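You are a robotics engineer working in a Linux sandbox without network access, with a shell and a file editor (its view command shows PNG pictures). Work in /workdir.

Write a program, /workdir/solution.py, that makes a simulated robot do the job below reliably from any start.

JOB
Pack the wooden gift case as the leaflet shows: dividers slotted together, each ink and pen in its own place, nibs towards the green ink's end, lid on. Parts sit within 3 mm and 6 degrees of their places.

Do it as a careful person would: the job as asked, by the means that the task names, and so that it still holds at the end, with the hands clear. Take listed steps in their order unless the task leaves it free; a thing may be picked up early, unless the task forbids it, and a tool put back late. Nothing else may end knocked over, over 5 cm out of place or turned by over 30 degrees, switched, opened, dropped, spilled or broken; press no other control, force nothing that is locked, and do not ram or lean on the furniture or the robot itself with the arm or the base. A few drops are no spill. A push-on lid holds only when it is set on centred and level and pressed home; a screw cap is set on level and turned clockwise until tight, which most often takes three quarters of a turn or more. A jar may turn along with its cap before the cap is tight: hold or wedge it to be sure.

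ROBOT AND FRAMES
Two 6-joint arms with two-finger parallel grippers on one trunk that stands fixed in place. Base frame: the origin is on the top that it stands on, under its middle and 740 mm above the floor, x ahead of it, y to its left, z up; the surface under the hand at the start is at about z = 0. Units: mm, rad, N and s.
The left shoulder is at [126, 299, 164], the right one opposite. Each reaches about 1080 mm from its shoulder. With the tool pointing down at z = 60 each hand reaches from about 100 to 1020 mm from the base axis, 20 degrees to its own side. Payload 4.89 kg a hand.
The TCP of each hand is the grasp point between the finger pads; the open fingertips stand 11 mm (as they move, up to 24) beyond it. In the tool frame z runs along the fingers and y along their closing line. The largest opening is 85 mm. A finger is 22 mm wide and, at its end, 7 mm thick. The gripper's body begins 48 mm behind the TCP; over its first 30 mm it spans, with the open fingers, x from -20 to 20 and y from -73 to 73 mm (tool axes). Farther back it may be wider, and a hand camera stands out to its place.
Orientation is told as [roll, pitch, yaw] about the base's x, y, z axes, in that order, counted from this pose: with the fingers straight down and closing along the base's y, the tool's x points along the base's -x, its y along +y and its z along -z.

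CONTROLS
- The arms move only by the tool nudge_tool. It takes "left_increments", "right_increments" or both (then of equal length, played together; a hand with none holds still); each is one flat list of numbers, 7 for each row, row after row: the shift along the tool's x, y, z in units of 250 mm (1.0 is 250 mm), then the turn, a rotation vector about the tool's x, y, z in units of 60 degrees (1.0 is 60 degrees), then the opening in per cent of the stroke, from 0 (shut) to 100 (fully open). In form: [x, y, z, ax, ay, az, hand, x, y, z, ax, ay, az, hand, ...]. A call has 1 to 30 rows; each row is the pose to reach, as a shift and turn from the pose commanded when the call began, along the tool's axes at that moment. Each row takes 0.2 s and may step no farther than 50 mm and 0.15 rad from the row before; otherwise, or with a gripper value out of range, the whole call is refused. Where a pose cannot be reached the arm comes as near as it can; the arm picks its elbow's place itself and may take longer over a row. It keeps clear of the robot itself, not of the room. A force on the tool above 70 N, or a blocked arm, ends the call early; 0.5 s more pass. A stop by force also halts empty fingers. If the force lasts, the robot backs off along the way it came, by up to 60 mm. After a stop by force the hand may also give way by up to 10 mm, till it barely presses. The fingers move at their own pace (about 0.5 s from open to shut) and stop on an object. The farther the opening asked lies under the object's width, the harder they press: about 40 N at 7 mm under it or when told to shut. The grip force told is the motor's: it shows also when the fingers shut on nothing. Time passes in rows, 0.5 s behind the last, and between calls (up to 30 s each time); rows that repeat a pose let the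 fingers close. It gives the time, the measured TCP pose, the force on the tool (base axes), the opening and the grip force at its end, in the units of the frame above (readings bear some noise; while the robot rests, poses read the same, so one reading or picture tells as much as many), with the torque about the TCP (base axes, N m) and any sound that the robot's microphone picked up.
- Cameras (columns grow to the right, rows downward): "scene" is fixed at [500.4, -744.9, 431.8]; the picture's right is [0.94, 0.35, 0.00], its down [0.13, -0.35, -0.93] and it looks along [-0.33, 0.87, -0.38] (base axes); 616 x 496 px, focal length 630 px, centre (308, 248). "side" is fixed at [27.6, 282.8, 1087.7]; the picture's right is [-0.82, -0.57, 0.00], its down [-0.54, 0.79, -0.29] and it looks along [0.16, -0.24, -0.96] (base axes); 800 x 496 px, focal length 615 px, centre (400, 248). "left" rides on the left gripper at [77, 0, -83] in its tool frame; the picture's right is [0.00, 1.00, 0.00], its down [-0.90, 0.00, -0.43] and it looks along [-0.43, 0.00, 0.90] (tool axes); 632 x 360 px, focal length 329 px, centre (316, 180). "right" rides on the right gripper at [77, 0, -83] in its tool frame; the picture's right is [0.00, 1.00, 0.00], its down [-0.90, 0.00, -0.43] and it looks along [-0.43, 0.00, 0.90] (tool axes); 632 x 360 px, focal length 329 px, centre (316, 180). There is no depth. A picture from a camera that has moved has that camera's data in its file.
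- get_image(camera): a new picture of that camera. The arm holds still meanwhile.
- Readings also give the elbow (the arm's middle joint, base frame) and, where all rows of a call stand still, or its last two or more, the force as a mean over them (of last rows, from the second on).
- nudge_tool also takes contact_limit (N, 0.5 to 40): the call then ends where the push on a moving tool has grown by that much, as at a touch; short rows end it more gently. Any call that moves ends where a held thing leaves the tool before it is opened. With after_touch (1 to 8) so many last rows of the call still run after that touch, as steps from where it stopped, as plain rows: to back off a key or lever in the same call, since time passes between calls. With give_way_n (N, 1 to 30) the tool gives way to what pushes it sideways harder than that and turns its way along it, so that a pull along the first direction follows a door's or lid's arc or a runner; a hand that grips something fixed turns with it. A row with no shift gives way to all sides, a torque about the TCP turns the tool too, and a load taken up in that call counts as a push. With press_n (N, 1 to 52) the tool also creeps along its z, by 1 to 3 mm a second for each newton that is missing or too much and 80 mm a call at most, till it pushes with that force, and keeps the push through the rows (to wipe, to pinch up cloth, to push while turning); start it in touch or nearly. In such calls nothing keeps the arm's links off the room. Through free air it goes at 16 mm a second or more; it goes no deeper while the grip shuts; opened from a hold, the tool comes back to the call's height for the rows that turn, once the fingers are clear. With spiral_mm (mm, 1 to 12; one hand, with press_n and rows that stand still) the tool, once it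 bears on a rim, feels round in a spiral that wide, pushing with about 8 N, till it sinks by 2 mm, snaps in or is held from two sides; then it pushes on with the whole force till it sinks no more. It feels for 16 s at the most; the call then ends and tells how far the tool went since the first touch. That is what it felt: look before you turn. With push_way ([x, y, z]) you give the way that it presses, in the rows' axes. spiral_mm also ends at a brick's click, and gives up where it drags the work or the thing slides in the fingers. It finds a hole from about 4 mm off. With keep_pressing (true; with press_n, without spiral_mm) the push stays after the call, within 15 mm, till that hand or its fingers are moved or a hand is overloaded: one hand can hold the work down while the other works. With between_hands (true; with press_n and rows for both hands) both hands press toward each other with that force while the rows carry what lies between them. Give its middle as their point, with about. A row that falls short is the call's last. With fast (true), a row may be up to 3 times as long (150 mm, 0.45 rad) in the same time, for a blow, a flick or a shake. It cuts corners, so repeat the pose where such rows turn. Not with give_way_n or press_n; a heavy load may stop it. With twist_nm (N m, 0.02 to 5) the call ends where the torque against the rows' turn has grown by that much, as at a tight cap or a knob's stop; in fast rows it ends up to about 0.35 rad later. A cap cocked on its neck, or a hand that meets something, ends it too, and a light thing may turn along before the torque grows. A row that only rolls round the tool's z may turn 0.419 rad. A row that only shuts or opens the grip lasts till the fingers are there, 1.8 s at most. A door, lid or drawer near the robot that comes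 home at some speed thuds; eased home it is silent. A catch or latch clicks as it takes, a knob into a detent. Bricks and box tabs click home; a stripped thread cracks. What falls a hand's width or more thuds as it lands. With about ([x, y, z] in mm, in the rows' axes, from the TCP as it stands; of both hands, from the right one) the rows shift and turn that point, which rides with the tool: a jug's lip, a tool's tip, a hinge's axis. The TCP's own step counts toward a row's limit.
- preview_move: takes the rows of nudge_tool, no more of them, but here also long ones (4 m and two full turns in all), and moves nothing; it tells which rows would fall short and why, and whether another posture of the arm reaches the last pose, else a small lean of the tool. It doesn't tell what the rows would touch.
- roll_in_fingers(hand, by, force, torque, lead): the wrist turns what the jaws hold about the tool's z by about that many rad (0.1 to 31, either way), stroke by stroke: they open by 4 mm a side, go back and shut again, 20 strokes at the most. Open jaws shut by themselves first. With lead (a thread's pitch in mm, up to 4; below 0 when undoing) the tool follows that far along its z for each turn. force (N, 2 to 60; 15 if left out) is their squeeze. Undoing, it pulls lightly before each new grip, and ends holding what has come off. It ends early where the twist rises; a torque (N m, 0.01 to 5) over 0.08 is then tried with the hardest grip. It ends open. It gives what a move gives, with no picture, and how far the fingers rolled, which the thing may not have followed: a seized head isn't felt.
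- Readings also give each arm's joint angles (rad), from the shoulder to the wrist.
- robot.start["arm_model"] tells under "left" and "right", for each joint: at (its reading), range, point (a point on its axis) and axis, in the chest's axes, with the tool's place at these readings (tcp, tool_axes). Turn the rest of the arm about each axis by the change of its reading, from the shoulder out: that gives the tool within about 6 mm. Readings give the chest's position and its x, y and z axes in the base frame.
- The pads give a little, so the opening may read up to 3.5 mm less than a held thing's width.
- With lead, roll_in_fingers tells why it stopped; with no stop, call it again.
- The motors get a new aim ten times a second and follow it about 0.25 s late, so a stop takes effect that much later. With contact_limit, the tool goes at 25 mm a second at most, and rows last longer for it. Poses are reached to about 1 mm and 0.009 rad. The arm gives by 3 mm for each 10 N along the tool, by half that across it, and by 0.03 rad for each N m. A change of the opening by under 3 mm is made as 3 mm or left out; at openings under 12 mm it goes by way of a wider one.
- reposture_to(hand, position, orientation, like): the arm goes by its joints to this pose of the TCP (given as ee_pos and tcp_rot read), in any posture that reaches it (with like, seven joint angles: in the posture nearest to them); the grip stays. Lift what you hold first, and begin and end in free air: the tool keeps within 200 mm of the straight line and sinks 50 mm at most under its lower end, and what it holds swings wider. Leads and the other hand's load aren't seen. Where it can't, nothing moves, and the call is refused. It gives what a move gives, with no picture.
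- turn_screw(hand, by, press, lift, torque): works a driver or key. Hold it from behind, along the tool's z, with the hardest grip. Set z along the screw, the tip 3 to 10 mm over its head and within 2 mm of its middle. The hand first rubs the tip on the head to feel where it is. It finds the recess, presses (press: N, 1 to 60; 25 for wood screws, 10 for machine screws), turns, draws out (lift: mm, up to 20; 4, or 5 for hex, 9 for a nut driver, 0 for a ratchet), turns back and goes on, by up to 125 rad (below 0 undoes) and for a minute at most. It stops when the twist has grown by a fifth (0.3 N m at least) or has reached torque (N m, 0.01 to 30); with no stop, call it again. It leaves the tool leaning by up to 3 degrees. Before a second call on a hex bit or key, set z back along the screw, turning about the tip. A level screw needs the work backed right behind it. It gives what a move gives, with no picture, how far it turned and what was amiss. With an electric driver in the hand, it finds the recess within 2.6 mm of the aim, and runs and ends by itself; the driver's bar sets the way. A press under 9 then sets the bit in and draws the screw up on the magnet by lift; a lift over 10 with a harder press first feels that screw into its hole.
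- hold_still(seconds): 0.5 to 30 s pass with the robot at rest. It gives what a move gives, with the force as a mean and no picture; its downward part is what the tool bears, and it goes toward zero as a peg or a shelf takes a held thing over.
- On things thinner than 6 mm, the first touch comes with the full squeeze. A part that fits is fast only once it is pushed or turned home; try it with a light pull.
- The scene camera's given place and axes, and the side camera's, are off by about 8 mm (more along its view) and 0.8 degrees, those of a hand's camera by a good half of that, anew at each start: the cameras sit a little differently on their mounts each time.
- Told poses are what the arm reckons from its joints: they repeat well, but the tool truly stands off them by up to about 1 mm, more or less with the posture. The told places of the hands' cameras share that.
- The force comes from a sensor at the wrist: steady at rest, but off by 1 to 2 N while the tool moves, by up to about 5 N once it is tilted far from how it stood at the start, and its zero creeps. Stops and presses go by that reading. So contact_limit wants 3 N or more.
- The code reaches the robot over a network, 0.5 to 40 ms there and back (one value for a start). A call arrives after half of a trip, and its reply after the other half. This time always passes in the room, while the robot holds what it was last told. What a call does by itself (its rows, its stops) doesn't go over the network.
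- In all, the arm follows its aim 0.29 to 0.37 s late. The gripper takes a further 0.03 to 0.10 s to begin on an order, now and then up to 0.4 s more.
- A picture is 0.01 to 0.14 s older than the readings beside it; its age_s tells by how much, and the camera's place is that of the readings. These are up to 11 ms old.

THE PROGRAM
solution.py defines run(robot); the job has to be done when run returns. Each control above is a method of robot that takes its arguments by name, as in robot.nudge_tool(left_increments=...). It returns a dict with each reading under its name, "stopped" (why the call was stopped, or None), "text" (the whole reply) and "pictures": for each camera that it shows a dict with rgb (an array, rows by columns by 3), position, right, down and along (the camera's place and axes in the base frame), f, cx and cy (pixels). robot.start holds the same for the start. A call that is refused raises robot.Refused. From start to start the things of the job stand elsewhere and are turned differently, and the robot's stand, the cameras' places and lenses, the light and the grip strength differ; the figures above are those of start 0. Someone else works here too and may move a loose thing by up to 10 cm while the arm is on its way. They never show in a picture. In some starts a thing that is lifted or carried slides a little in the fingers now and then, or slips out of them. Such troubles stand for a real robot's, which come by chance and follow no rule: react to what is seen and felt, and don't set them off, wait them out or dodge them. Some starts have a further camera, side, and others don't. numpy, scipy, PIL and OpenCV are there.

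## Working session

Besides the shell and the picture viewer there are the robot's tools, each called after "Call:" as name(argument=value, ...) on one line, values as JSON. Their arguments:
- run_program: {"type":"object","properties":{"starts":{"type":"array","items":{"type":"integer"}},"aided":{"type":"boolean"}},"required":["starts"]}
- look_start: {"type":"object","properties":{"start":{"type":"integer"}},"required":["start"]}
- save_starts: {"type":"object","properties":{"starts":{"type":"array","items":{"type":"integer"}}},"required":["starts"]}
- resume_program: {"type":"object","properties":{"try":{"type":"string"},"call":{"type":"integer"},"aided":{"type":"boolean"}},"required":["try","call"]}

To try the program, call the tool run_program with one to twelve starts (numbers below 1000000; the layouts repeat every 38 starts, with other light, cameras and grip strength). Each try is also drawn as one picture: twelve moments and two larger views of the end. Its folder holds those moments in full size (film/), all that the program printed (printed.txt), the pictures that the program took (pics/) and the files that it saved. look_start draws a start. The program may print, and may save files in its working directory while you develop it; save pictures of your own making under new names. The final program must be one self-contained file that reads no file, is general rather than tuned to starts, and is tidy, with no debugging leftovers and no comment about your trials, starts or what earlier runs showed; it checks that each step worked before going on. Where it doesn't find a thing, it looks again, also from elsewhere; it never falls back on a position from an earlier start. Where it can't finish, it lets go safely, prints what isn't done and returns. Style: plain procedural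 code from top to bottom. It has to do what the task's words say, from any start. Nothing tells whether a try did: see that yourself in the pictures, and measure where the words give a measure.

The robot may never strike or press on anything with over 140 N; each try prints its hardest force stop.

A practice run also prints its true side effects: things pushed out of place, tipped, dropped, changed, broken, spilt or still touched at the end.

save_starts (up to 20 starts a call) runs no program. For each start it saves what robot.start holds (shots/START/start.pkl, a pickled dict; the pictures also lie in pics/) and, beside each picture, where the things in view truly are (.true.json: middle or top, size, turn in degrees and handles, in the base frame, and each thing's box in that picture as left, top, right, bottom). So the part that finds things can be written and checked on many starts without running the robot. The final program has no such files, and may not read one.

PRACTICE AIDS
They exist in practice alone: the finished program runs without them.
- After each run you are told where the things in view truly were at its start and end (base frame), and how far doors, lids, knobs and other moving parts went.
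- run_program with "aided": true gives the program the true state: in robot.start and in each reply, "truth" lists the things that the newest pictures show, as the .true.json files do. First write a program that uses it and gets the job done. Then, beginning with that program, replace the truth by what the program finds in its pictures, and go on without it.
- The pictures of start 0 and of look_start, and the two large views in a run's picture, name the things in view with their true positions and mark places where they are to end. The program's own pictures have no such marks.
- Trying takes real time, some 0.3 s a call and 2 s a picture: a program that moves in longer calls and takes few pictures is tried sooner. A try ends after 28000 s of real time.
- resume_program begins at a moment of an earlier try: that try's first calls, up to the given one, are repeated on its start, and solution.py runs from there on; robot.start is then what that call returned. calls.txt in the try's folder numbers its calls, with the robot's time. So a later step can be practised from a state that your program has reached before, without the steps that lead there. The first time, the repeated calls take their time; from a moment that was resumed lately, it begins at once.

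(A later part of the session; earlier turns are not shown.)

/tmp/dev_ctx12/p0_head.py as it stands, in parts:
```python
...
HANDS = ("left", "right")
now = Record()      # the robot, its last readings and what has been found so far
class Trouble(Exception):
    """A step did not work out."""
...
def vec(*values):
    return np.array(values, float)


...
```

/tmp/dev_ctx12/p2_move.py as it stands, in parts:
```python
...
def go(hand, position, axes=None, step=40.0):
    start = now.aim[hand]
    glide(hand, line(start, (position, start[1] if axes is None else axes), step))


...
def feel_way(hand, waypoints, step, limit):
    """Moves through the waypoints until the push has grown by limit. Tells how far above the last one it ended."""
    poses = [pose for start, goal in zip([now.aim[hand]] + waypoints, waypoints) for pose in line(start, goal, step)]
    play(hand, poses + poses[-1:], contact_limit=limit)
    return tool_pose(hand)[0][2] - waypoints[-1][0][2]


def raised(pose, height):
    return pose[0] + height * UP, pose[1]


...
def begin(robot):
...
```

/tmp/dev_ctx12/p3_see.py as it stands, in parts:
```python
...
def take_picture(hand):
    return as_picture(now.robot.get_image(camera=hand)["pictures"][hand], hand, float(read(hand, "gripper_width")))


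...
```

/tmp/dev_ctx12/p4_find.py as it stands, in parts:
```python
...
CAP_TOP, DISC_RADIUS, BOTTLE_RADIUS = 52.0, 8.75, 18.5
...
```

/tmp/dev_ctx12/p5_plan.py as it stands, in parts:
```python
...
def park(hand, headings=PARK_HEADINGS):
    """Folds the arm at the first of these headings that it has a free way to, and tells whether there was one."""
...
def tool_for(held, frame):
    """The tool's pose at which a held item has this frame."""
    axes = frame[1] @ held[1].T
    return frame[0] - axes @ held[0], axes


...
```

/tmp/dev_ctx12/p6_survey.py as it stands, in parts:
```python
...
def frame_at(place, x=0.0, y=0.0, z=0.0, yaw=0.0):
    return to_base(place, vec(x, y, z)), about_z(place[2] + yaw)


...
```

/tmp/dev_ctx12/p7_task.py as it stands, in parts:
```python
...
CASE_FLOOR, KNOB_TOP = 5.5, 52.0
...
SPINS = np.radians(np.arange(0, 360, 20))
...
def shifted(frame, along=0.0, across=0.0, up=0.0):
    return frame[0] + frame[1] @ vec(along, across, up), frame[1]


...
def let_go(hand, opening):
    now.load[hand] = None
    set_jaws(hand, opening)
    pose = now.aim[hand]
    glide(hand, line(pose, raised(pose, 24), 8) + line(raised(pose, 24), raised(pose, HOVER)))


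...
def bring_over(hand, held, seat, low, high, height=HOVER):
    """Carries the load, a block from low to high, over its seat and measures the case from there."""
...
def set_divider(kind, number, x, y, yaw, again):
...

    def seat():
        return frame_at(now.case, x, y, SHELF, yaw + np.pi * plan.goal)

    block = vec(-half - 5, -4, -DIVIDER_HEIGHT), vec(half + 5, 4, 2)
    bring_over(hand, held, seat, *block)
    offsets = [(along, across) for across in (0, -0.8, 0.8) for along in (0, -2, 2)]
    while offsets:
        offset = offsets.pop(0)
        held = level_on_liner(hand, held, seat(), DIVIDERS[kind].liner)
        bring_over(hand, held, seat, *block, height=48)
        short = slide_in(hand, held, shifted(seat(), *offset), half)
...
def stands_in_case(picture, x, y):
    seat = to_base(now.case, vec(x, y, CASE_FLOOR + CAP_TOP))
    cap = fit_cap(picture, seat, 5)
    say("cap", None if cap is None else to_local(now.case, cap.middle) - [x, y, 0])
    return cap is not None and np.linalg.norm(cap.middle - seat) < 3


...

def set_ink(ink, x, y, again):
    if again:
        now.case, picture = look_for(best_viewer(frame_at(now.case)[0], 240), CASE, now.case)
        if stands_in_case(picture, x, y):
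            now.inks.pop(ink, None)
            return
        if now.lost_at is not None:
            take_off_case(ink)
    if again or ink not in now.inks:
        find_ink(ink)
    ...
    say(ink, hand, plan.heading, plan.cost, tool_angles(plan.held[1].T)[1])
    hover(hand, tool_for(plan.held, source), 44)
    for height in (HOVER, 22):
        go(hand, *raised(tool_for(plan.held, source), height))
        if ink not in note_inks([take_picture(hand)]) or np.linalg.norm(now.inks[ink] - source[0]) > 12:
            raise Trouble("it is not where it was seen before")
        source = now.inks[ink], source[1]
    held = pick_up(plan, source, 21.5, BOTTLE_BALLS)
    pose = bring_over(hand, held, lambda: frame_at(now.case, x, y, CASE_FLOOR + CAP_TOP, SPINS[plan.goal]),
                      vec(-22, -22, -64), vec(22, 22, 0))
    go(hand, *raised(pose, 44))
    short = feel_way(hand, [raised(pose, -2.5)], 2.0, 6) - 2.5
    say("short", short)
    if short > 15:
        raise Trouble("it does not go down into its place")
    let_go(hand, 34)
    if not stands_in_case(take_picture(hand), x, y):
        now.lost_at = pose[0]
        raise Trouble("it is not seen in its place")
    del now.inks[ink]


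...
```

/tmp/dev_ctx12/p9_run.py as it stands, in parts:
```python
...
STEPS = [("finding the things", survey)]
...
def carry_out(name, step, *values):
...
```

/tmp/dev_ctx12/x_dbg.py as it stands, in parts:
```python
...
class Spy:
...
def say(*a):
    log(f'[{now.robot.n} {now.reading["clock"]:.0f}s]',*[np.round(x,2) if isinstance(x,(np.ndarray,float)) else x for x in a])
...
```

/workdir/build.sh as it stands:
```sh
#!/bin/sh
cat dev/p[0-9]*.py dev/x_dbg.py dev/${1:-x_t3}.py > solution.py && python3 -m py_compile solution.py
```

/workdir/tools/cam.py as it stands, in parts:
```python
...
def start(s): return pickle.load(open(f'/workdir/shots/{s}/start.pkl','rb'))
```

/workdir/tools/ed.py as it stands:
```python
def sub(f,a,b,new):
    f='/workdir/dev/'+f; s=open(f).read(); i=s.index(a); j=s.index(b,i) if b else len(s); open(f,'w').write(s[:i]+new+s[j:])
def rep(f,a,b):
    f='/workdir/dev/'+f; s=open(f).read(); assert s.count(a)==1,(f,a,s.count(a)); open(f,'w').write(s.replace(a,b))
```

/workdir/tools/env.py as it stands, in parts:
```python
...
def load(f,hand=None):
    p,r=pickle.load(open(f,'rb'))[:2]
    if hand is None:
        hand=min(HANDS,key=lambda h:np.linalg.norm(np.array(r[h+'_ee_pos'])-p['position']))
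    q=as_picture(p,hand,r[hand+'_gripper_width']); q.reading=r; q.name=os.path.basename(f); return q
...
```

View /workdir/view/v2.png

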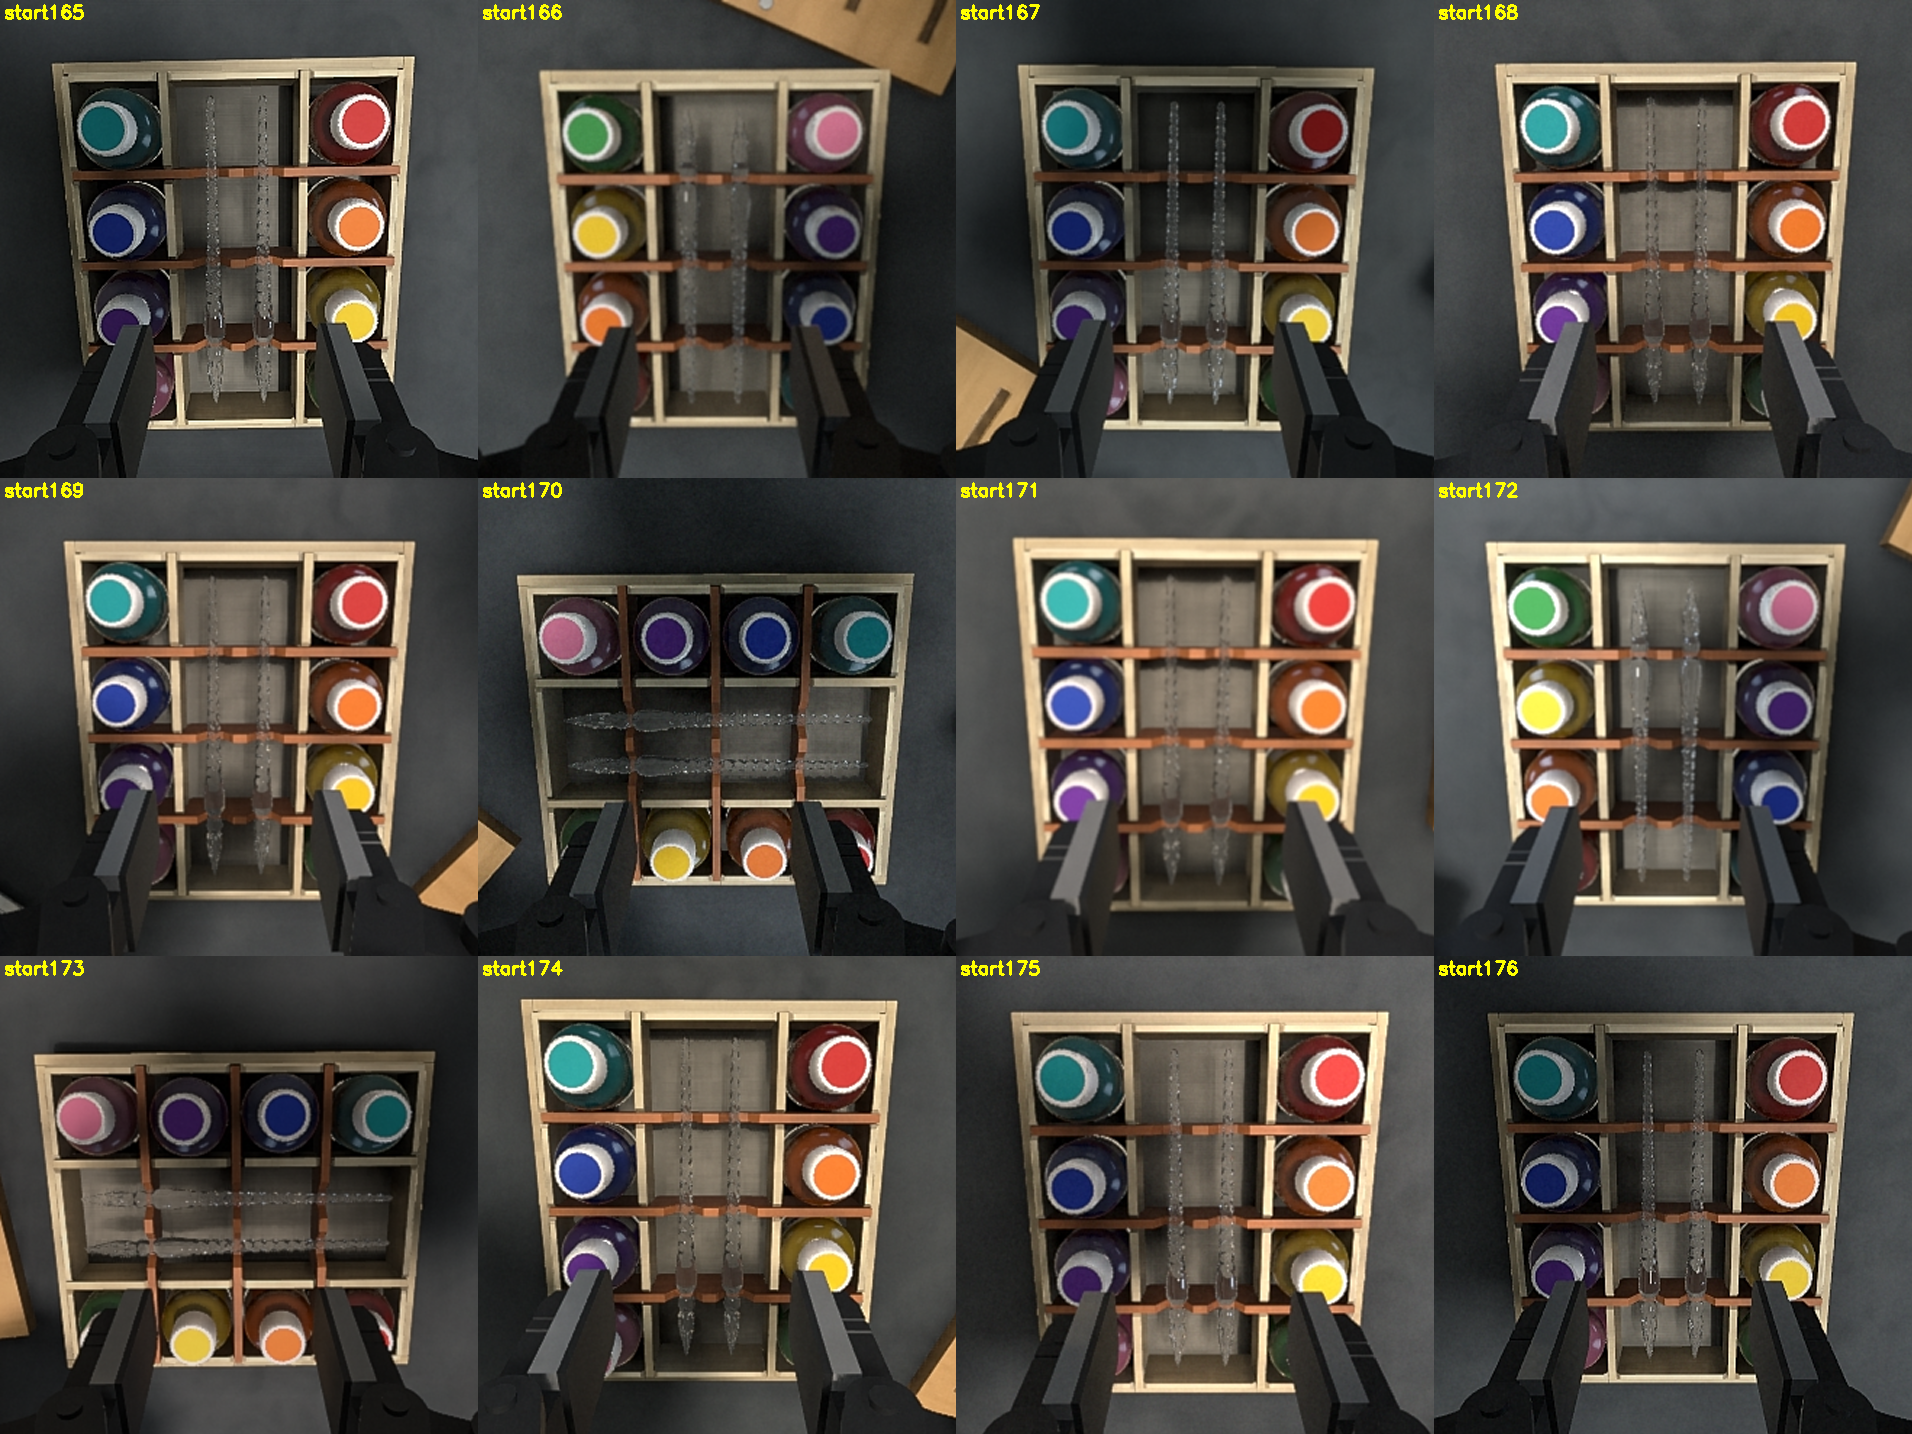

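View /workdir/view/v5.png

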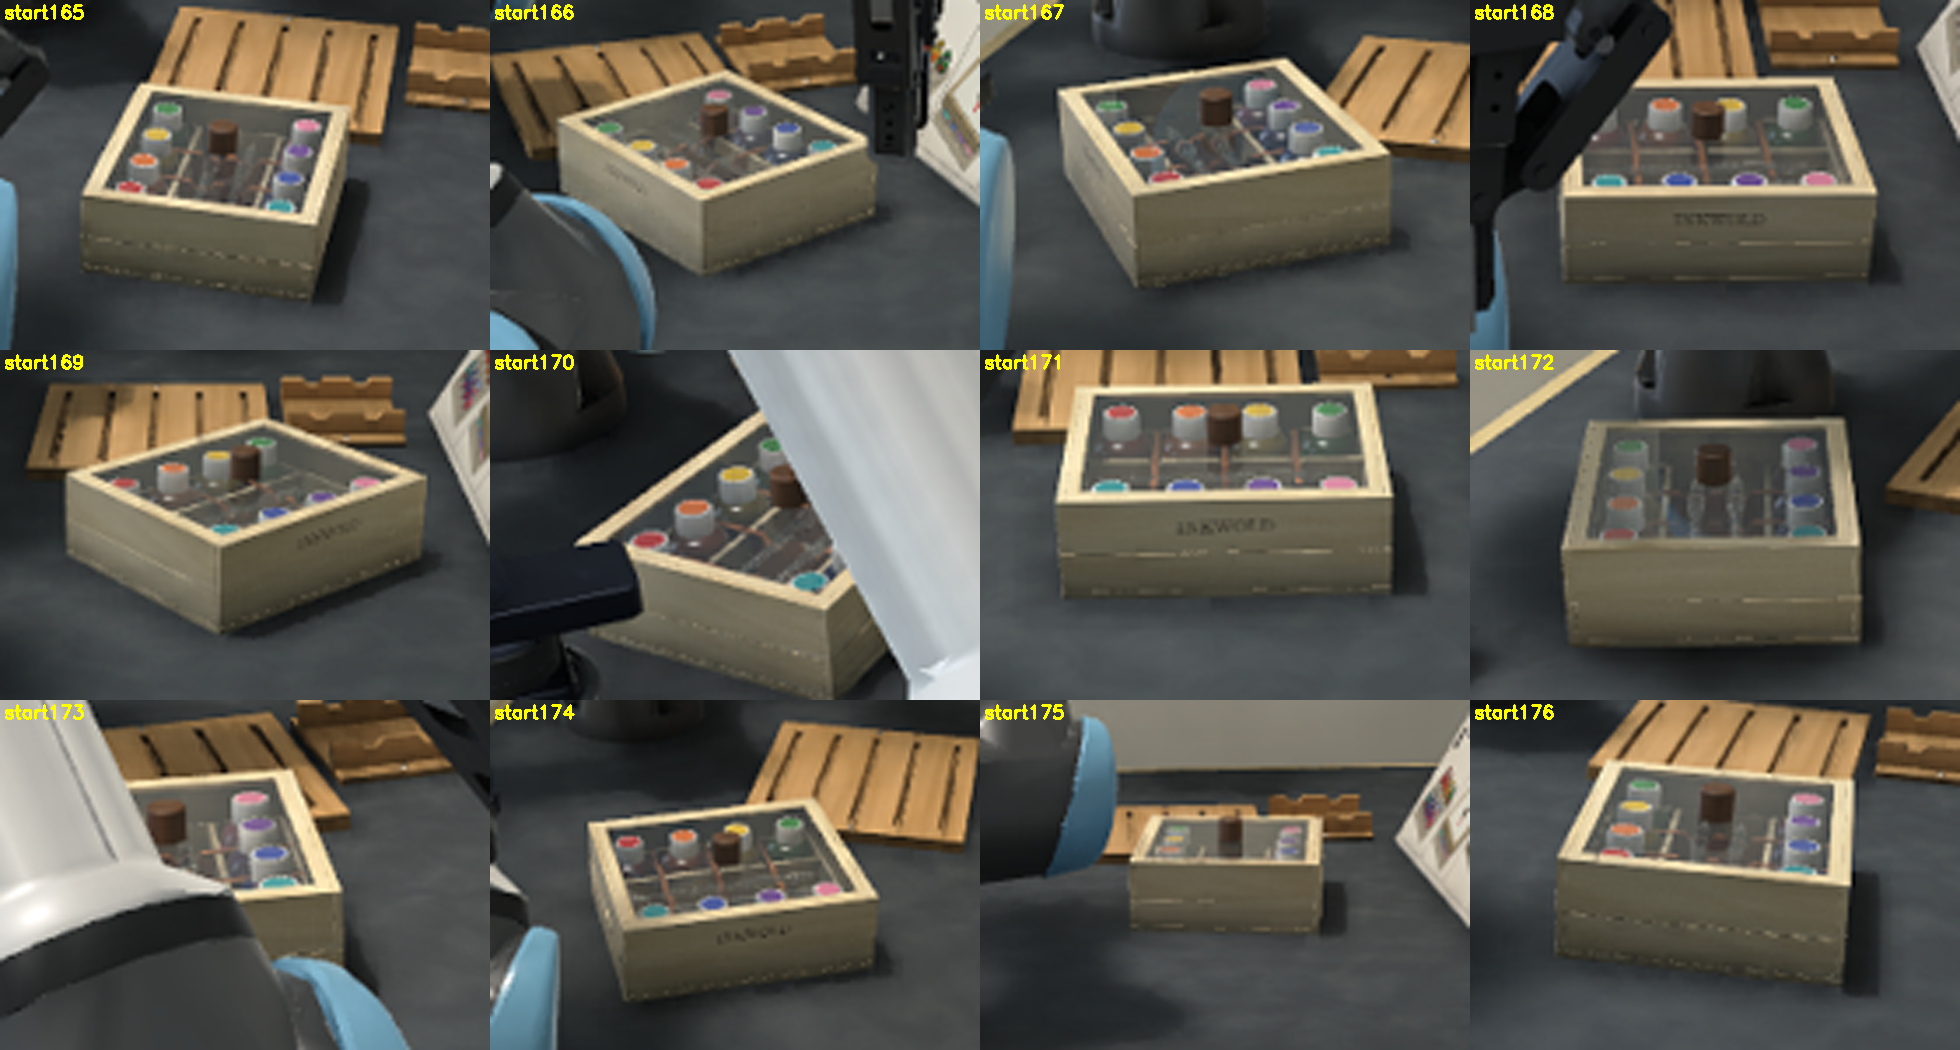

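```bash
cd /workdir/runs/065_start170 && cat printed.txt; wc -l calls.txt; ls pics | tr '\n' ' '; echo; sed -n '395,470p' calls.txt | cut -c1-220
```

```text
orange ink: it does not go down into its place
orange ink: it does not go down into its place
orange ink: it does not go down into its place
orange ink: it does not go down into its place
orange ink: it does not go down into its place
orange ink: it is not where it was seen before
The case is packed and closed.
742 calls.txt
000_left.json 000_left.png 000_right.json 000_right.png 000_scene.json 000_scene.png 000_side.json 000_side.png 008_right.json 008_right.png 012_right.json 012_right.png 015_right.json 015_right.png 018_right.json 018_right.png 022_right.json 022_right.png 028_left.json 028_left.png 031_left.json 031_left.png 034_left.json 034_left.png 038_left.json 038_left.png 042_left.json 042_left.png 045_left.json 045_left.png 049_left.json 049_left.png 052_left.json 052_left.png 056_left.json 056_left.png 059_left.json 059_left.png 063_left.json 063_left.png 066_left.json 066_left.png 075_right.json 075_right.png 078_right.json 078_right.png 082_right.json 082_right.png 085_right.json 085_right.png 089_right.json 089_right.png 092_right.json 092_right.png 095_right.json 095_right.png 099_right.json 099_right.png 107_left.json 107_left.png 110_left.json 110_left.png 113_left.json 113_left.png 126_left.json 126_left.png 134_left.json 134_left.png 138_left.json 138_left.png 153_left.json 153_left.png 165_left.json 165_left.png 173_left.json 173_left.png 185_left.json 185_left.png 196_left.json 196_left.png 203_left.json 203_left.png 216_left.json 216_left.png 226_left.json 226_left.png 233_left.json 233_left.png 247_left.json 247_left.png 261_right.json 261_right.png 266_right.json 266_right.png 275_right.json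 275_right.png 290_left.json 290_left.png 295_left.json 295_left.png 305_left.json 305_left.png 310_left.json 310_left.png 325_left.json 325_left.png 329_left.json 329_left.png 340_left.json 340_left.png 345_left.json 345_left.png 350_left.json 350_left.png 356_left.json 356_left.png 367_left.json 367_left.png 380_left.json 380_left.png 384_left.json 384_left.png 404_left.json 404_left.png 408_left.json 408_left.png 412_left.json 412_left.png 414_left.json 414_left.png 422_left.json 422_left.png 428_left.json 428_left.png 434_left.json 434_left.png 436_left.json 436_left.png 444_left.json 444_left.png 447_left.json 447_left.png 462_left.json 462_left.png 465_left.json 465_left.png 469_left.json 469_left.png 471_left.json 471_left.png 478_left.json 478_left.png 482_left.json 482_left.png 496_left.json 496_left.png 499_left.json 499_left.png 504_left.json 504_left.png 506_left.json 506_left.png 513_left.json 513_left.png 526_left.json 526_left.png 529_left.json 529_left.png 533_left.json 533_left.png 535_left.json 535_left.png 542_left.json 542_left.png 555_left.json 555_left.png 558_left.json 558_left.png 562_left.json 562_left.png 564_left.json 564_left.png 571_left.json 571_left.png 584_left.json 584_left.png 587_left.json 587_left.png 591_left.json 591_left.png 593_left.json 593_left.png 597_left.json 597_left.png 604_right.json 604_right.png 611_right.json 611_right.png 613_right.json 613_right.png 621_right.json 621_right.png 627_right.json 627_right.png 634_right.json 634_right.png 636_right.json 636_right.png 643_right.json 643_right.png 649_right.json 649_right.png 653_right.json 653_right.png 655_right.json 655_right.png 663_right.json 663_right.png 669_right.json 669_right.png 678_right.json 678_right.png 680_right.json 680_right.png 687_right.json 687_right.png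 694_right.json 694_right.png 698_right.json 698_right.png 700_right.json 700_right.png 707_right.json 707_right.png 713_right.json 713_right.png 717_right.json 717_right.png 719_right.json 719_right.png 726_right.json 726_right.png 733_right.json 733_right.png 737_right.json 737_right.png 739_right.json 739_right.png 746_right.json 746_right.png 752_right.json 752_right.png 758_right.json 758_right.png 762_right.json 762_right.png 772_right.json 772_right.png 775_right.json 775_right.png 778_right.json 778_right.png 
395 578.2 s nudge_tool
396 580.6 s nudge_tool
397 580.6 s preview_move
398 584.9 s nudge_tool
399 584.9 s get_image
400 584.9 s preview_move
401 587.2 s nudge_tool
402 587.2 s get_image
403 587.2 s preview_move
404 589.5 s nudge_tool
405 590.7 s nudge_tool
406 593.7 s nudge_tool
407 595.1 s nudge_tool
408 595.2 s preview_move
409 599.4 s nudge_tool
410 600.9 s nudge_tool
411 605.3 s nudge_tool
412 606.7 s nudge_tool
413 608.8 s nudge_tool
414 608.8 s preview_move
415 611.9 s nudge_tool
416 611.9 s get_image
417 612.0 s preview_move
418 616.2 s nudge_tool
419 616.2 s get_image
420 617.1 s preview_move
421 621.8 s nudge_tool
422 623.0 s nudge_tool
423 623.0 s get_image
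424 624.7 s nudge_tool
425 624.7 s get_image
426 626.1 s nudge_tool
427 628.2 s nudge_tool
428 629.6 s nudge_tool
429 632.1 s nudge_tool
430 632.1 s preview_move
431 636.4 s nudge_tool
432 636.4 s get_image
433 636.4 s preview_move
434 638.7 s nudge_tool
435 638.7 s get_image
436 638.7 s preview_move
437 641.0 s nudge_tool
438 642.2 s nudge_tool
439 645.0 s nudge_tool
440 646.5 s nudge_tool
441 646.5 s preview_move
442 650.7 s nudge_tool
443 652.2 s nudge_tool
444 656.7 s nudge_tool
445 658.1 s nudge_tool
446 660.4 s nudge_tool
447 660.5 s preview_move
448 663.5 s nudge_tool
449 663.5 s get_image
450 663.6 s preview_move
451 667.9 s nudge_tool
452 667.9 s get_image
453 668.8 s preview_move
454 673.4 s nudge_tool
455 674.6 s nudge_tool
456 674.7 s get_image
457 676.3 s nudge_tool
458 676.3 s get_image
459 677.8 s nudge_tool
460 679.8 s nudge_tool
461 681.2 s nudge_tool
462 683.7 s nudge_tool
463 683.7 s preview_move
464 688.0 s nudge_tool
465 688.0 s get_image
466 689.3 s nudge_tool
467 692.1 s nudge_tool
468 693.6 s nudge_tool
469 693.6 s preview_move
470 697.9 s nudge_tool
```

```bash
cd /workdir/runs/065_start170 && python3 - <<'E'
import cv2,numpy as np,json
names=['422_left','428_left','434_left','436_left','444_left','447_left','462_left','478_left','482_left','513_left','542_left','571_left','593_left','597_left','621_right','627_right']
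ims=[]
for n in names:
    im=cv2.imread(f'pics/{n}.png'); im=cv2.resize(im,None,fx=.78,fy=.78,interpolation=cv2.INTER_AREA); cv2.putText(im,n,(4,18),0,.6,(0,255,255),2); ims.append(im)
    j=json.load(open(f'pics/{n}.json')); print(n,np.round(j['position'],1),np.round(j['along'],2),np.round(j['right'],2))
cv2.imwrite('/workdir/view/a.png',np.vstack([np.hstack(ims[i:i+4]) for i in range(0,len(ims),4)]))
E
```

```text
422_left [ 83.1 177.6 229.2] [ 0.08 -0.42 -0.9 ] [ 0.98  0.2  -0.  ]
428_left [ 84.1 177.8 227.9] [ 0.08 -0.42 -0.9 ] [ 0.98  0.2  -0.  ]
434_left [ 196.4 -215.9  166.4] [-0.43 -0.75 -0.5 ] [ 0.87 -0.5   0.  ]
436_left [ 194.9 -217.5  111. ] [-0.43 -0.75 -0.5 ] [ 0.87 -0.5  -0.  ]
444_left [  9.3 128.6 173.1] [ 0.86  0.03 -0.5 ] [-0.03  1.    0.  ]
447_left [124.7 103.6 262.7] [ 0.24  0.01 -0.97] [-0.03  1.    0.  ]
462_left [214.6 157.4 260.7] [-0.13 -0.22 -0.97] [ 0.86 -0.5  -0.  ]
478_left [  8.  128.2 172.7] [ 0.86  0.02 -0.5 ] [-0.03  1.   -0.01]
482_left [122.9 104.7 261.4] [ 0.25  0.01 -0.97] [-0.03  1.   -0.  ]
513_left [  7.3 128.6 173.1] [ 0.86  0.03 -0.5 ] [-0.03  1.   -0.01]
542_left [  7.2 128.9 172.7] [ 0.86  0.03 -0.5 ] [-0.03  1.    0.  ]
571_left [  6.1 128.4 172.3] [ 0.86  0.03 -0.5 ] [-0.04  1.   -0.  ]
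593_left [ 195.4 -216.9  111.1] [-0.43 -0.75 -0.5 ] [ 0.87 -0.5  -0.  ]
597_left [210.7 159.2 261.3] [-0.13 -0.22 -0.97] [ 0.87 -0.5  -0.  ]
621_right [115.7  41.9 217.8] [ 0.07  0.56 -0.83] [-0.99  0.14  0.  ]
627_right [116.4  43.2 216.4] [ 0.07  0.56 -0.83] [-0.99  0.14  0.  ]
```

View /workdir/view/a.png

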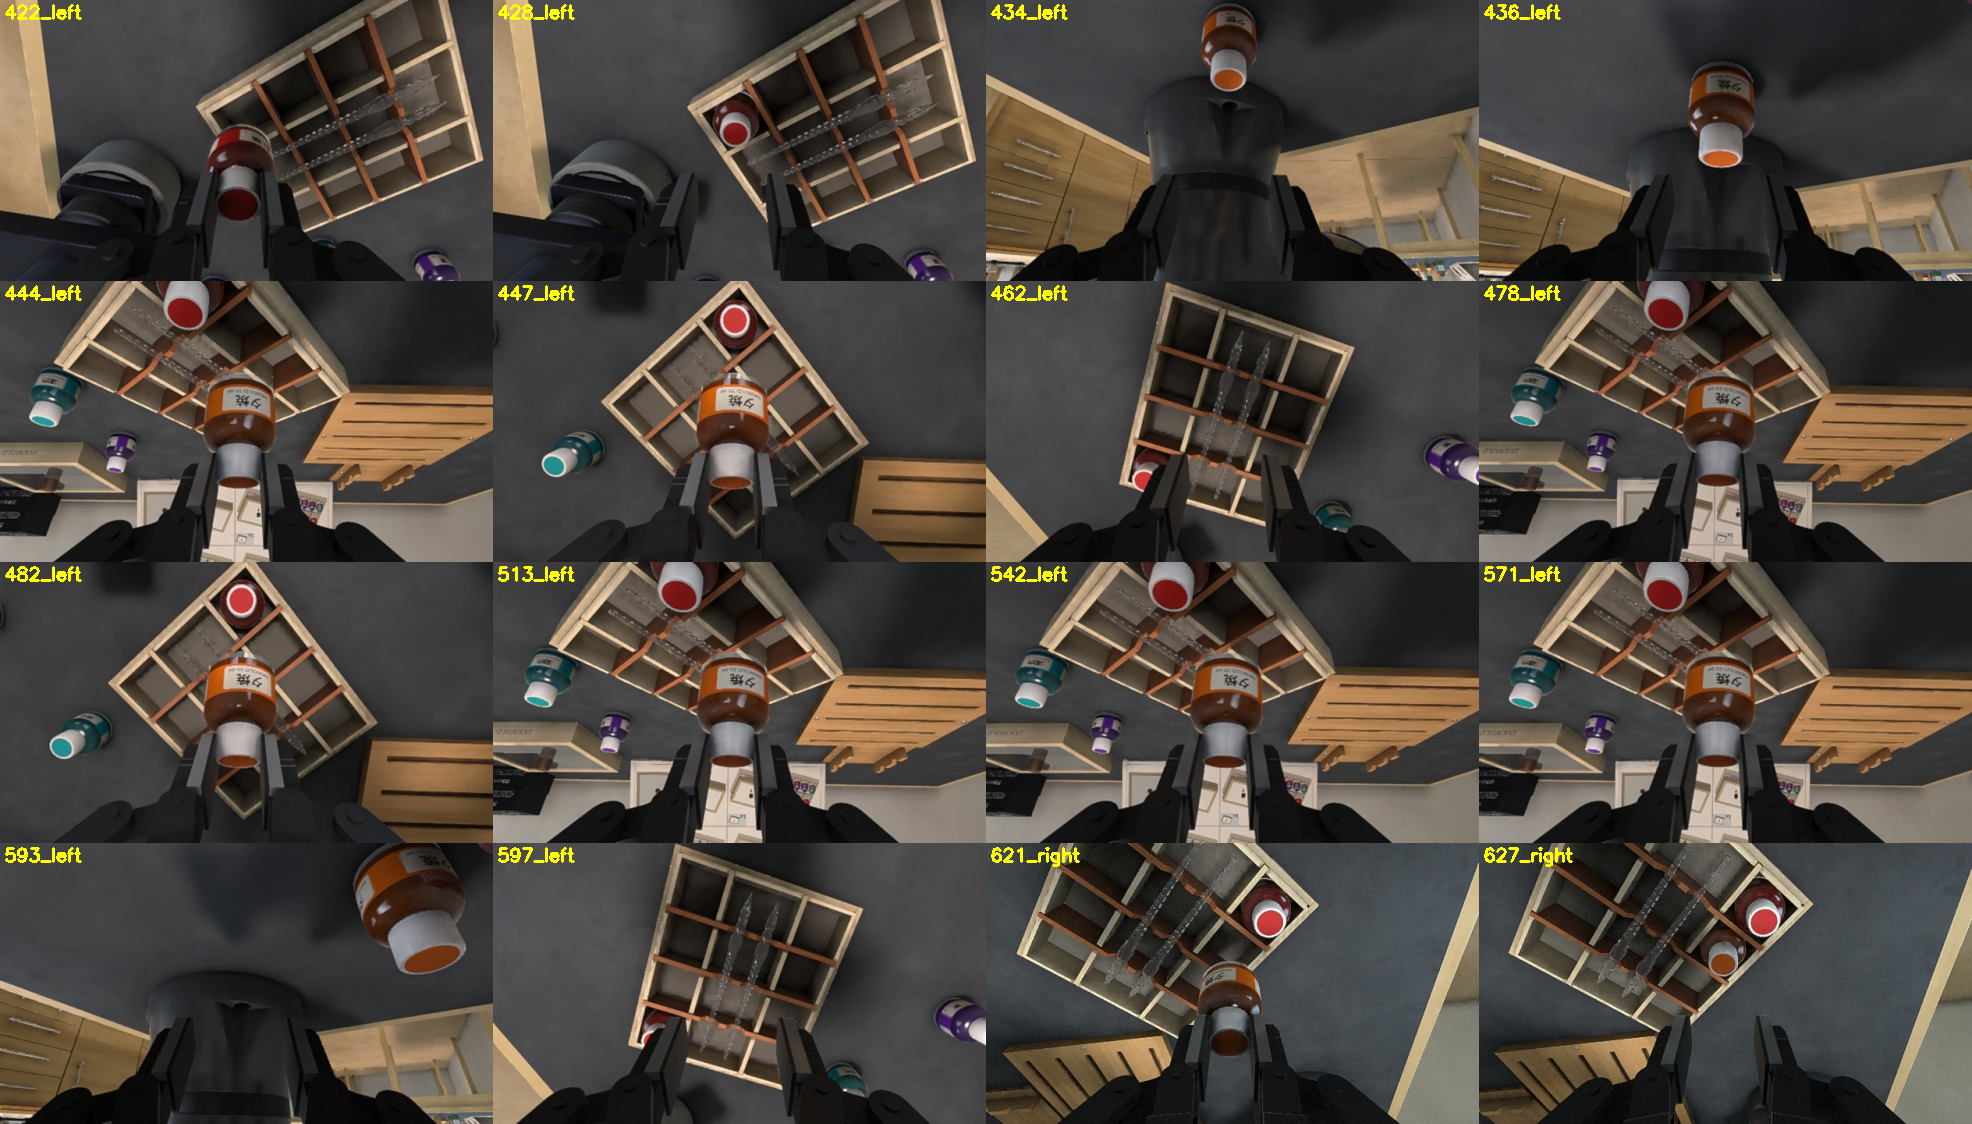

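```bash
cd /workdir && grep -n "BOTTLE_RADIUS\s*[,=]" dev/p4*.py | head -3; grep -n "^HOVER\|HOVER =" dev/p*.py | head -2; grep -n "def feel_way" -A22 dev/p2_move.py; grep -n "def grip" -A14 dev/p5_plan.py; grep -n "def note_inks" -A22 dev/p6_survey.py; cat dev/x_dbg.py; cat dev/x_j.py; ls dev
```

```text
dev/p4_find.py:214:CAP_TOP, DISC_RADIUS, BOTTLE_RADIUS = 52.0, 8.75, 18.5
dev/p5_plan.py:6:HOVER = 78.0            # things are carried this far above where they stand
100:def feel_way(hand, waypoints, step, limit):
101-    """Moves through the waypoints until the push has grown by limit. Tells how far above the last one it ended."""
102-    poses = [pose for start, goal in zip([now.aim[hand]] + waypoints, waypoints) for pose in line(start, goal, step)]
103-    play(hand, poses + poses[-1:], contact_limit=limit)
104-    return tool_pose(hand)[0][2] - waypoints[-1][0][2]
105-
106-
107-def raised(pose, height):
108-    return pose[0] + height * UP, pose[1]
109-
110-
111-def round_the_base(hand, position, axes):
112-    """A pose as the wrist's distance and bearing from the arm's base, height, unwrapped yaw, lean and sway."""
113-    shape = arm_shape(hand, position, axes)
114-    wrist = position - HAND_LENGTH * axes[:, 2] - ARM_BASE[hand]
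115-    yaw, lean, sway = tool_angles(axes)
116-    near = shape.heading + SIDE[hand] * shape.joints[5]
117-    return vec(np.hypot(*wrist[:2]), np.arctan2(wrist[1], wrist[0]), position[2], near + wrap(yaw - near), lean, sway)
118-
119-
120-def arc(hand, first, last, detour, count):
121-    """Poses that swing round the arm's base, with a detour that is widest near the middle."""
122-    poses = []
88:def grip(along, middle, lowest, lean, yaw=0.0):
89-    """An item's frame as the hand sees it, when pinched at (along, 0, middle) with the fingertips down to lowest."""
90-    axes = tool_axes(yaw, lean)
91-    beyond = (middle - lowest - 11 * abs(np.sin(lean))) / np.cos(lean)
92-    return -axes.T @ (vec(along, 0, middle) + (beyond - TIP_REACH) * axes[:, 2]), axes.T
93-
94-
95-def tool_for(held, frame):
96-    """The tool's pose at which a held item has this frame."""
97-    axes = frame[1] @ held[1].T
98-    return frame[0] - axes @ held[0], axes
99-
100-
101-def held_as(hand, frame):
102-    position, axes = tool_pose(hand)
135:def note_inks(pictures):
136-    """Notes where each bottle outside the case stands, from the picture that sees it most nearly from above."""
137-    sightings = [(np.hypot(*(cap.middle - picture.position)[:2]), cap)
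138-                 for picture in pictures for cap in find_caps(picture) if not over_case(cap.middle)]
139-    for _, cap in sorted(sightings, key=lambda sighting: -sighting[0]):
140-        now.inks[cap.ink] = cap.middle
141-    return {cap.ink for _, cap in sightings}
142-
143-
144-def sort_rack(picture):
145-    """Which slots of the rack hold which dividers: the long ones are paler than the rack, the notched ones redder."""
146-    def greenness(across, height):
147-        points = [to_base(now.rack, vec(along, across, height)) for along in np.linspace(-70, 70, 40)]
148-        colour = colour_at(picture, np.array(points))
149-        return colour[1] / colour[0]
150-
151-    rack = np.nanmedian([greenness(across, RACK.top) for across in (-94, -60, -20, 20, 60, 94)])
152-    shades = {across: greenness(across, RACKED_TOP) / rack for across in SLOTS}
153-    say(np.array(list(shades.values())))
154-    order = sorted(shades, key=shades.get)
155-    return {"long": sorted(order[3:]), "notched": sorted(order[:3])}
156-
157-

import pickle, time, json
def log(*a):
    with open('log.txt','a') as f: print(*a,file=f)
class Spy:
    def __init__(s, robot):
        s.r=robot; s.start=robot.start; s.Refused=robot.Refused; s.n=0; s.meta=[]; s.truth={}; s.tag=''; s.loud=False; s.hold=None; s.count_previews=True; s.pv=0
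        s.note(robot.start)
    def note(s,r):
        t=r.get('truth')
        if t:
            s.last=t['things'] if isinstance(t,dict) else t
    def watch(s,r,h):
        if not r.get('truth'): return
        if r[h+'_gripper_force']<10: s.hold=None; return
        P=np.array(r[h+'_ee_pos']); R=Rotation.from_euler("xyz",r[h+'_tcp_rot']).as_matrix()@FINGERS_DOWN
        c=[k for k in s.last if 'case' not in k['name'] and 'centre' in k and (s.hold is None or k['name']==s.hold[0])]
        if not c: return
        k=min(c,key=lambda k:np.linalg.norm(np.array(k['centre'])-P)); o=(np.array(k['centre'])-P)@R
        if s.hold is None:
            if np.linalg.norm(o)<45: s.hold=(k['name'],o)
        elif np.linalg.norm(o-s.hold[1])>2.0:
            log(f"  SLID #{s.n} {k['name']} {np.round(o-s.hold[1],1)} tilt {k['tilt']} z {P[2]:.0f} w {r[h+'_gripper_width']}"); s.hold=(k['name'],o)
    def __getattr__(s,name):
        def call(**k):
            s.n+=name!='preview_move' or s.count_previews
            r=getattr(s.r,name)(**k); s.note(r)
            if name=='nudge_tool': s.watch(r,'left' if 'left_increments' in k else 'right')
            if name=='nudge_tool' and 'out of reach' in r['text']: log('REACH',s.n,r['text'][r['text'].index('out of reach'):][:200].replace('\n',' '))
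            if name=='preview_move' and (s.pv<1 or 'row ' in r['text'] and 'short' in r['text']): s.pv+=1; log('PREVIEW',s.n,r['text'][:400].replace('\n',' '))
            if name=='get_image':
                import copy
                state={a:copy.deepcopy(b) for a,b in vars(now).items() if a not in('robot','reading','pictures')}
                s.meta.append(dict(n=s.n,hand=k['camera'],tag=s.tag,reading={a:b for a,b in now.reading.items() if a not in('pictures','truth')},
                                   state=state,truth=getattr(s,'last',None),shot={a:b for a,b in r['pictures'][k['camera']].items() if a!='rgb'}))
                pickle.dump(s.meta,open('meta.pk','wb'))
            elif name=='nudge_tool' and (s.loud or r['stopped'] and 'as was asked' not in r['stopped'] or r.get('sound')):
                h='left' if 'left_increments' in k else 'right'
                log(f"  #{s.n} {h[0]} p{np.round(r[h+'_ee_pos'],1)} F{np.round(r[h+'_force'],1)} M{np.round(r[h+'_moment'],2)} w{r[h+'_gripper_width']} g{r[h+'_gripper_force']} {(r['stopped'] or '')[:90]} {r.get('sound') or ''}")
            return r
        return call
def say(*a):
    log(f'[{now.robot.n} {now.reading["clock"]:.0f}s]',*[np.round(x,2) if isinstance(x,(np.ndarray,float)) else x for x in a])
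def snap(hand,tag):
    old=now.robot.tag; now.robot.tag=tag; p=take_picture(hand); now.robot.tag=old; return p
def restore(robot,d,n):
    robot=Spy(robot); m=[m for m in pickle.load(open(f'/workdir/runs/{d}/meta.pk','rb')) if m['n']<=n][-1]
    vars(now).update(m['state']); now.robot=robot; now.reading=m['reading'] if m['n']==n else robot.start; robot.n=n
    if m['n']!=n: now.aim={h:tool_pose(h) for h in HANDS}
    return robot,m
def run(robot):
    robot,m=restore(robot,'061_start150',787); robot.loud=True
    say(now.rack)
    succeeds('p',stand_up_ink,'purple',[take_picture(m['hand'])])
    print(open('log.txt').read()[:5000])
base0.py
p0_head.py
p1_arm.py
p2_move.py
p3_see.py
p4_find.py
p4z_fallen.py
p5_plan.py
p6_survey.py
p7_task.py
p8_fallen.py
p9_run.py
solution_v1.py
x_bias.py
x_d.py
x_dbg.py
x_f.py
x_g.py
x_h.py
x_i.py
x_j.py
x_r.py
x_t1.py
x_t2.py
x_t3.py
```

```bash
cd /workdir && python3 - <<'E'
import sys; sys.path.insert(0,'tools')
from ed import *
rep('p7_task.py',"""def set_ink(ink, x, y, again):
""","""def lower_bottle(hand, held, seat):
    \"\"\"Lowers a bottle to its seat. Where it meets the rim, it is lifted again and tried a little to one side.\"\"\"
    for across, along in product((0, -1.8, 1.8), (0, -2.2, 2.2, -4.4, 4.4)):     # the jaws centre it only across
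        pose = tool_for(held, shifted(seat, along, across))
        go(hand, *raised(pose, 44))
        short = feel_way(hand, [raised(pose, -2.5)], 2.0, 6) - 2.5
        say("short", short, along, across, [((np.array(k["centre"]) - seat[0]) @ seat[1]).round(1).tolist() + [k["tilt"]] for k in now.robot.last if " ink" in k["name"] and np.hypot(*(np.array(k["centre"]) - seat[0])[:2]) < 20])
        if short < 15:
            return
    raise Trouble("it does not go down into its place")


def set_ink(ink, x, y, again):
""")
rep('p7_task.py',"""    pose = bring_over(hand, held, lambda: frame_at(now.case, x, y, CASE_FLOOR + CAP_TOP, SPINS[plan.goal]),
                      vec(-22, -22, -64), vec(22, 22, 0))
    go(hand, *raised(pose, 44))
    short = feel_way(hand, [raised(pose, -2.5)], 2.0, 6) - 2.5
    say("short", short)
    if short > 15:
        raise Trouble("it does not go down into its place")
    let_go(hand, 34)
    if not stands_in_case(take_picture(hand), x, y):
        now.lost_at = pose[0]
""","""
    def seat():
        return frame_at(now.case, x, y, CASE_FLOOR + CAP_TOP, SPINS[plan.goal])

    bring_over(hand, held, seat, vec(-22, -22, -64), vec(22, 22, 0))
    lower_bottle(hand, held, seat())
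    let_go(hand, 34)
    if not stands_in_case(take_picture(hand), x, y):
        now.lost_at = seat()[0]
""")
E
cat > dev/x_k.py <<'E'
_lower=lower_bottle; rng=None; BIAS=[False]
def lower_bottle(hand,held,seat):
    if BIAS[0]:
        b=vec(rng.uniform(-5,5),rng.uniform(-2.8,2.8),0); say('BIAS',b)
        held=(held[0]+held[1]@b,held[1])
    _lower(hand,held,seat)
def run(robot):
    global rng
    robot=Spy(robot); begin(robot); rng=np.random.default_rng(1+int(abs(robot.start["left_ee_pos"][0]*10)))
    for st in STEPS:
        BIAS[0]='ink' in st[0] and st[0] not in ('red ink','orange ink')
        ok=carry_out(*st); say('END',st[0],ok)
        if not ok: break
    for hand in HANDS: park(hand)
E
./build.sh x_k && echo built
```

```text
built
```

Call:
run_program(starts=[170,167,172], aided=true)

```text
start 170: the program ran to its end; ended at 951 s after 622 calls; force stops 0; side effects: none; picture: runs/066_start170/film.png
truly, at the start (base frame, mm): wooden gift case middle [187.0, 112.0, 18.0], turned 42.0 degrees; long divider middle [365.0, 350.0, 19.0], turned -90.0 degrees; long divider middle [405.0, 350.0, 19.0], turned -90.0 degrees; notched divider middle [245.0, 350.0, 19.0], turned -90.0 degrees; notched divider middle [285.0, 350.0, 19.0], turned -90.0 degrees; notched divider middle [325.0, 350.0, 19.0], turned -90.0 degrees; small red ink bottle middle [488.0, 76.0, 26.0], turned 92.0 degrees; small orange ink bottle middle [137.0, -322.0, 26.0], turned -105.0 degrees; small yellow ink bottle middle [189.0, -198.0, 26.0], turned 2.0 degrees; small green ink bottle middle [361.0, -346.0, 26.0], turned 76.0 degrees; small teal ink bottle middle [224.0, -51.0, 26.0], turned -102.0 degrees; small blue ink bottle middle [110.0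, -143.0, 26.0], turned 178.0 degrees; small purple ink bottle middle [358.0, -39.0, 26.0], turned 64.0 degrees; small pink ink bottle middle [256.0, -292.0, 26.0], turned 64.0 degrees; blue gift pen middle [468.0, 390.0, 23.0], turned -90.0 degrees; red gift pen middle [512.0, 390.0, 23.0], turned -90.0 degrees
truly, at the end (base frame, mm): wooden gift case middle [184.0, 105.0, 18.0], turned 42.0 degrees; long divider middle [205.0, 82.0, 20.0], turned -138.0 degrees; long divider middle [163.0, 129.0, 20.0], turned 42.0 degrees; notched divider middle [151.0, 76.0, 20.0], turned -48.0 degrees; notched divider middle [217.0, 135.0, 20.0], turned -48.0 degrees; notched divider middle [184.0, 106.0, 20.0], turned 132.0 degrees; small red ink bottle middle [99.0, 101.0, 31.0], turned 41.0 degrees; small orange ink bottle middle [130.0, 131.0, 31.0], turned 16.0 degrees; small yellow ink bottle middle [165.0, 158.0, 31.0], turned 24.0 degrees; small green ink bottle middle [197.0, 188.0, 31.0], turned 161.0 degrees; small teal ink bottle middle [171.0, 19.0, 31.0], turned -81.0 degrees; small blue ink bottle middle [204.0, 52.0, 31.0], turned 179.0 degrees; small purple ink bottle middle [236.0, 81.0, 31.0], turned 87.0 degrees; small pink ink bottle middle [268.0, 110.0, 31.0], turned 105.0 degrees; blue gift pen middle [175.0, 114.0, 30.0], turned 37.0 degrees; red gift pen middle [192.0, 95.0, 30.0], turned 61.0 degrees
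red ink: it is not where it was seen before
green ink: it is not seen in its place

start 167: the program ran to its end; ended at 938 s after 607 calls; force stops 0; side effects: none; picture: runs/066_start167/film.png
truly, at the start (base frame, mm): wooden gift case middle [199.0, 75.0, 18.0], turned -57.0 degrees; long divider middle [365.0, 300.0, 19.0], turned -90.0 degrees; long divider middle [405.0, 300.0, 19.0], turned -90.0 degrees; notched divider middle [245.0, 300.0, 19.0], turned -90.0 degrees; notched divider middle [285.0, 300.0, 19.0], turned -90.0 degrees; notched divider middle [325.0, 300.0, 19.0], turned -90.0 degrees; small red ink bottle middle [357.0, -262.0, 26.0], turned 53.0 degrees; small orange ink bottle middle [498.0, -400.0, 26.0], turned 113.0 degrees; small yellow ink bottle middle [487.0, -27.0, 26.0], turned 174.0 degrees; small green ink bottle middle [428.0, 31.0, 26.0], turned -83.0 degrees; small teal ink bottle middle [275.0, -127.0, 26.0], turned -39.0 degrees; small blue ink bottle middle [143.0, -260.0, 26.0], turned 158.0 degrees; small purple ink bottle middle [223.0, -297.0, 26.0], turned 25.0 degrees; small pink ink bottle middle [493.0, 47.0, 26.0], turned 73.0 degrees; blue gift pen middle [469.0, 359.0, 23.0], turned -88.0 degrees; red gift pen middle [512.0, 340.0, 23.0], turned -90.0 degrees
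truly, at the end (base frame, mm): wooden gift case middle [198.0, 76.0, 18.0], turned -57.0 degrees; long divider middle [224.0, 93.0, 20.0], turned 123.0 degrees; long divider middle [171.0, 58.0, 20.0], turned 123.0 degrees; notched divider middle [222.0, 39.0, 20.0], turned 33.0 degrees; notched divider middle [173.0, 113.0, 20.0], turned 33.0 degrees; notched divider middle [198.0, 75.0, 20.0], turned -147.0 degrees; small red ink bottle middle [189.0, -9.0, 31.0], turned 119.0 degrees; small orange ink bottle middle [165.0, 28.0, 31.0], turned -164.0 degrees; small yellow ink bottle middle [141.0, 65.0, 31.0], turned -126.0 degrees; small green ink bottle middle [115.0, 101.0, 31.0], turned -40.0 degrees; small teal ink bottle middle [278.0, 51.0, 31.0], turned -36.0 degrees; small blue ink bottle middle [254.0, 88.0, 31.0], turned 1.0 degrees; small purple ink bottle middle [233.0, 124.0, 31.0], turned -151.0 degrees; small pink ink bottle middle [205.0, 161.0, 31.0], turned 96.0 degrees; blue gift pen middle [189.0, 69.0, 30.0], turned 123.0 degrees; red gift pen middle [209.0, 83.0, 30.0], turned 122.0 degrees
red ink: it slipped out of the fingers
purple ink: it is not seen in its place

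start 172: the program ran to its end; ended at 856 s after 554 calls; force stops 0; side effects: none; picture: runs/066_start172/film.png
truly, at the start (base frame, mm): wooden gift case middle [164.0, 150.0, 18.0], turned 113.0 degrees; long divider middle [365.0, 400.0, 19.0], turned -90.0 degrees; long divider middle [405.0, 400.0, 19.0], turned -90.0 degrees; notched divider middle [245.0, 400.0, 19.0], turned -90.0 degrees; notched divider middle [285.0, 400.0, 19.0], turned -90.0 degrees; notched divider middle [325.0, 400.0, 19.0], turned -90.0 degrees; small red ink bottle middle [332.0, 33.0, 26.0], turned 51.0 degrees; small orange ink bottle middle [257.0, -145.0, 26.0], turned -17.0 degrees; small yellow ink bottle middle [259.0, -308.0, 26.0], turned -65.0 degrees; small green ink bottle middle [112.0, -23.0, 26.0], turned -167.0 degrees; small teal ink bottle middle [181.0, -225.0, 26.0], turned 46.0 degrees; small blue ink bottle middle [308.0, -246.0, 26.0], turned -98.0 degrees; small purple ink bottle middle [384.0, 198.0, 26.0], turned -125.0 degrees; small pink ink bottle middle [107.0, -120.0, 26.0], turned 179.0 degrees; blue gift pen middle [468.0, 440.0, 23.0], turned -90.0 degrees; red gift pen middle [512.0, 440.0, 23.0], turned -90.0 degrees
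truly, at the end (base frame, mm): wooden gift case middle [159.0, 154.0, 18.0], turned 111.0 degrees; long divider middle [188.0, 166.0, 20.0], turned 111.0 degrees; long divider middle [130.0, 143.0, 20.0], turned 111.0 degrees; notched divider middle [175.0, 113.0, 20.0], turned 21.0 degrees; notched divider middle [143.0, 195.0, 20.0], turned -159.0 degrees; notched divider middle [159.0, 154.0, 20.0], turned -159.0 degrees; small red ink bottle middle [132.0, 73.0, 31.0], turned -18.0 degrees; small orange ink bottle middle [116.0, 115.0, 31.0], turned 34.0 degrees; small yellow ink bottle middle [103.0, 155.0, 31.0], turned 47.0 degrees; small green ink bottle middle [85.0, 196.0, 31.0], turned 144.0 degrees; small teal ink bottle middle [235.0, 111.0, 31.0], turned 98.0 degrees; small blue ink bottle middle [218.0, 154.0, 31.0], turned -27.0 degrees; small purple ink bottle middle [202.0, 195.0, 31.0], turned -134.0 degrees; small pink ink bottle middle [186.0, 235.0, 31.0], turned -10.0 degrees; blue gift pen middle [148.0, 149.0, 30.0], turned 109.0 degrees; red gift pen middle [171.0, 158.0, 30.0], turned 109.0 degrees
```

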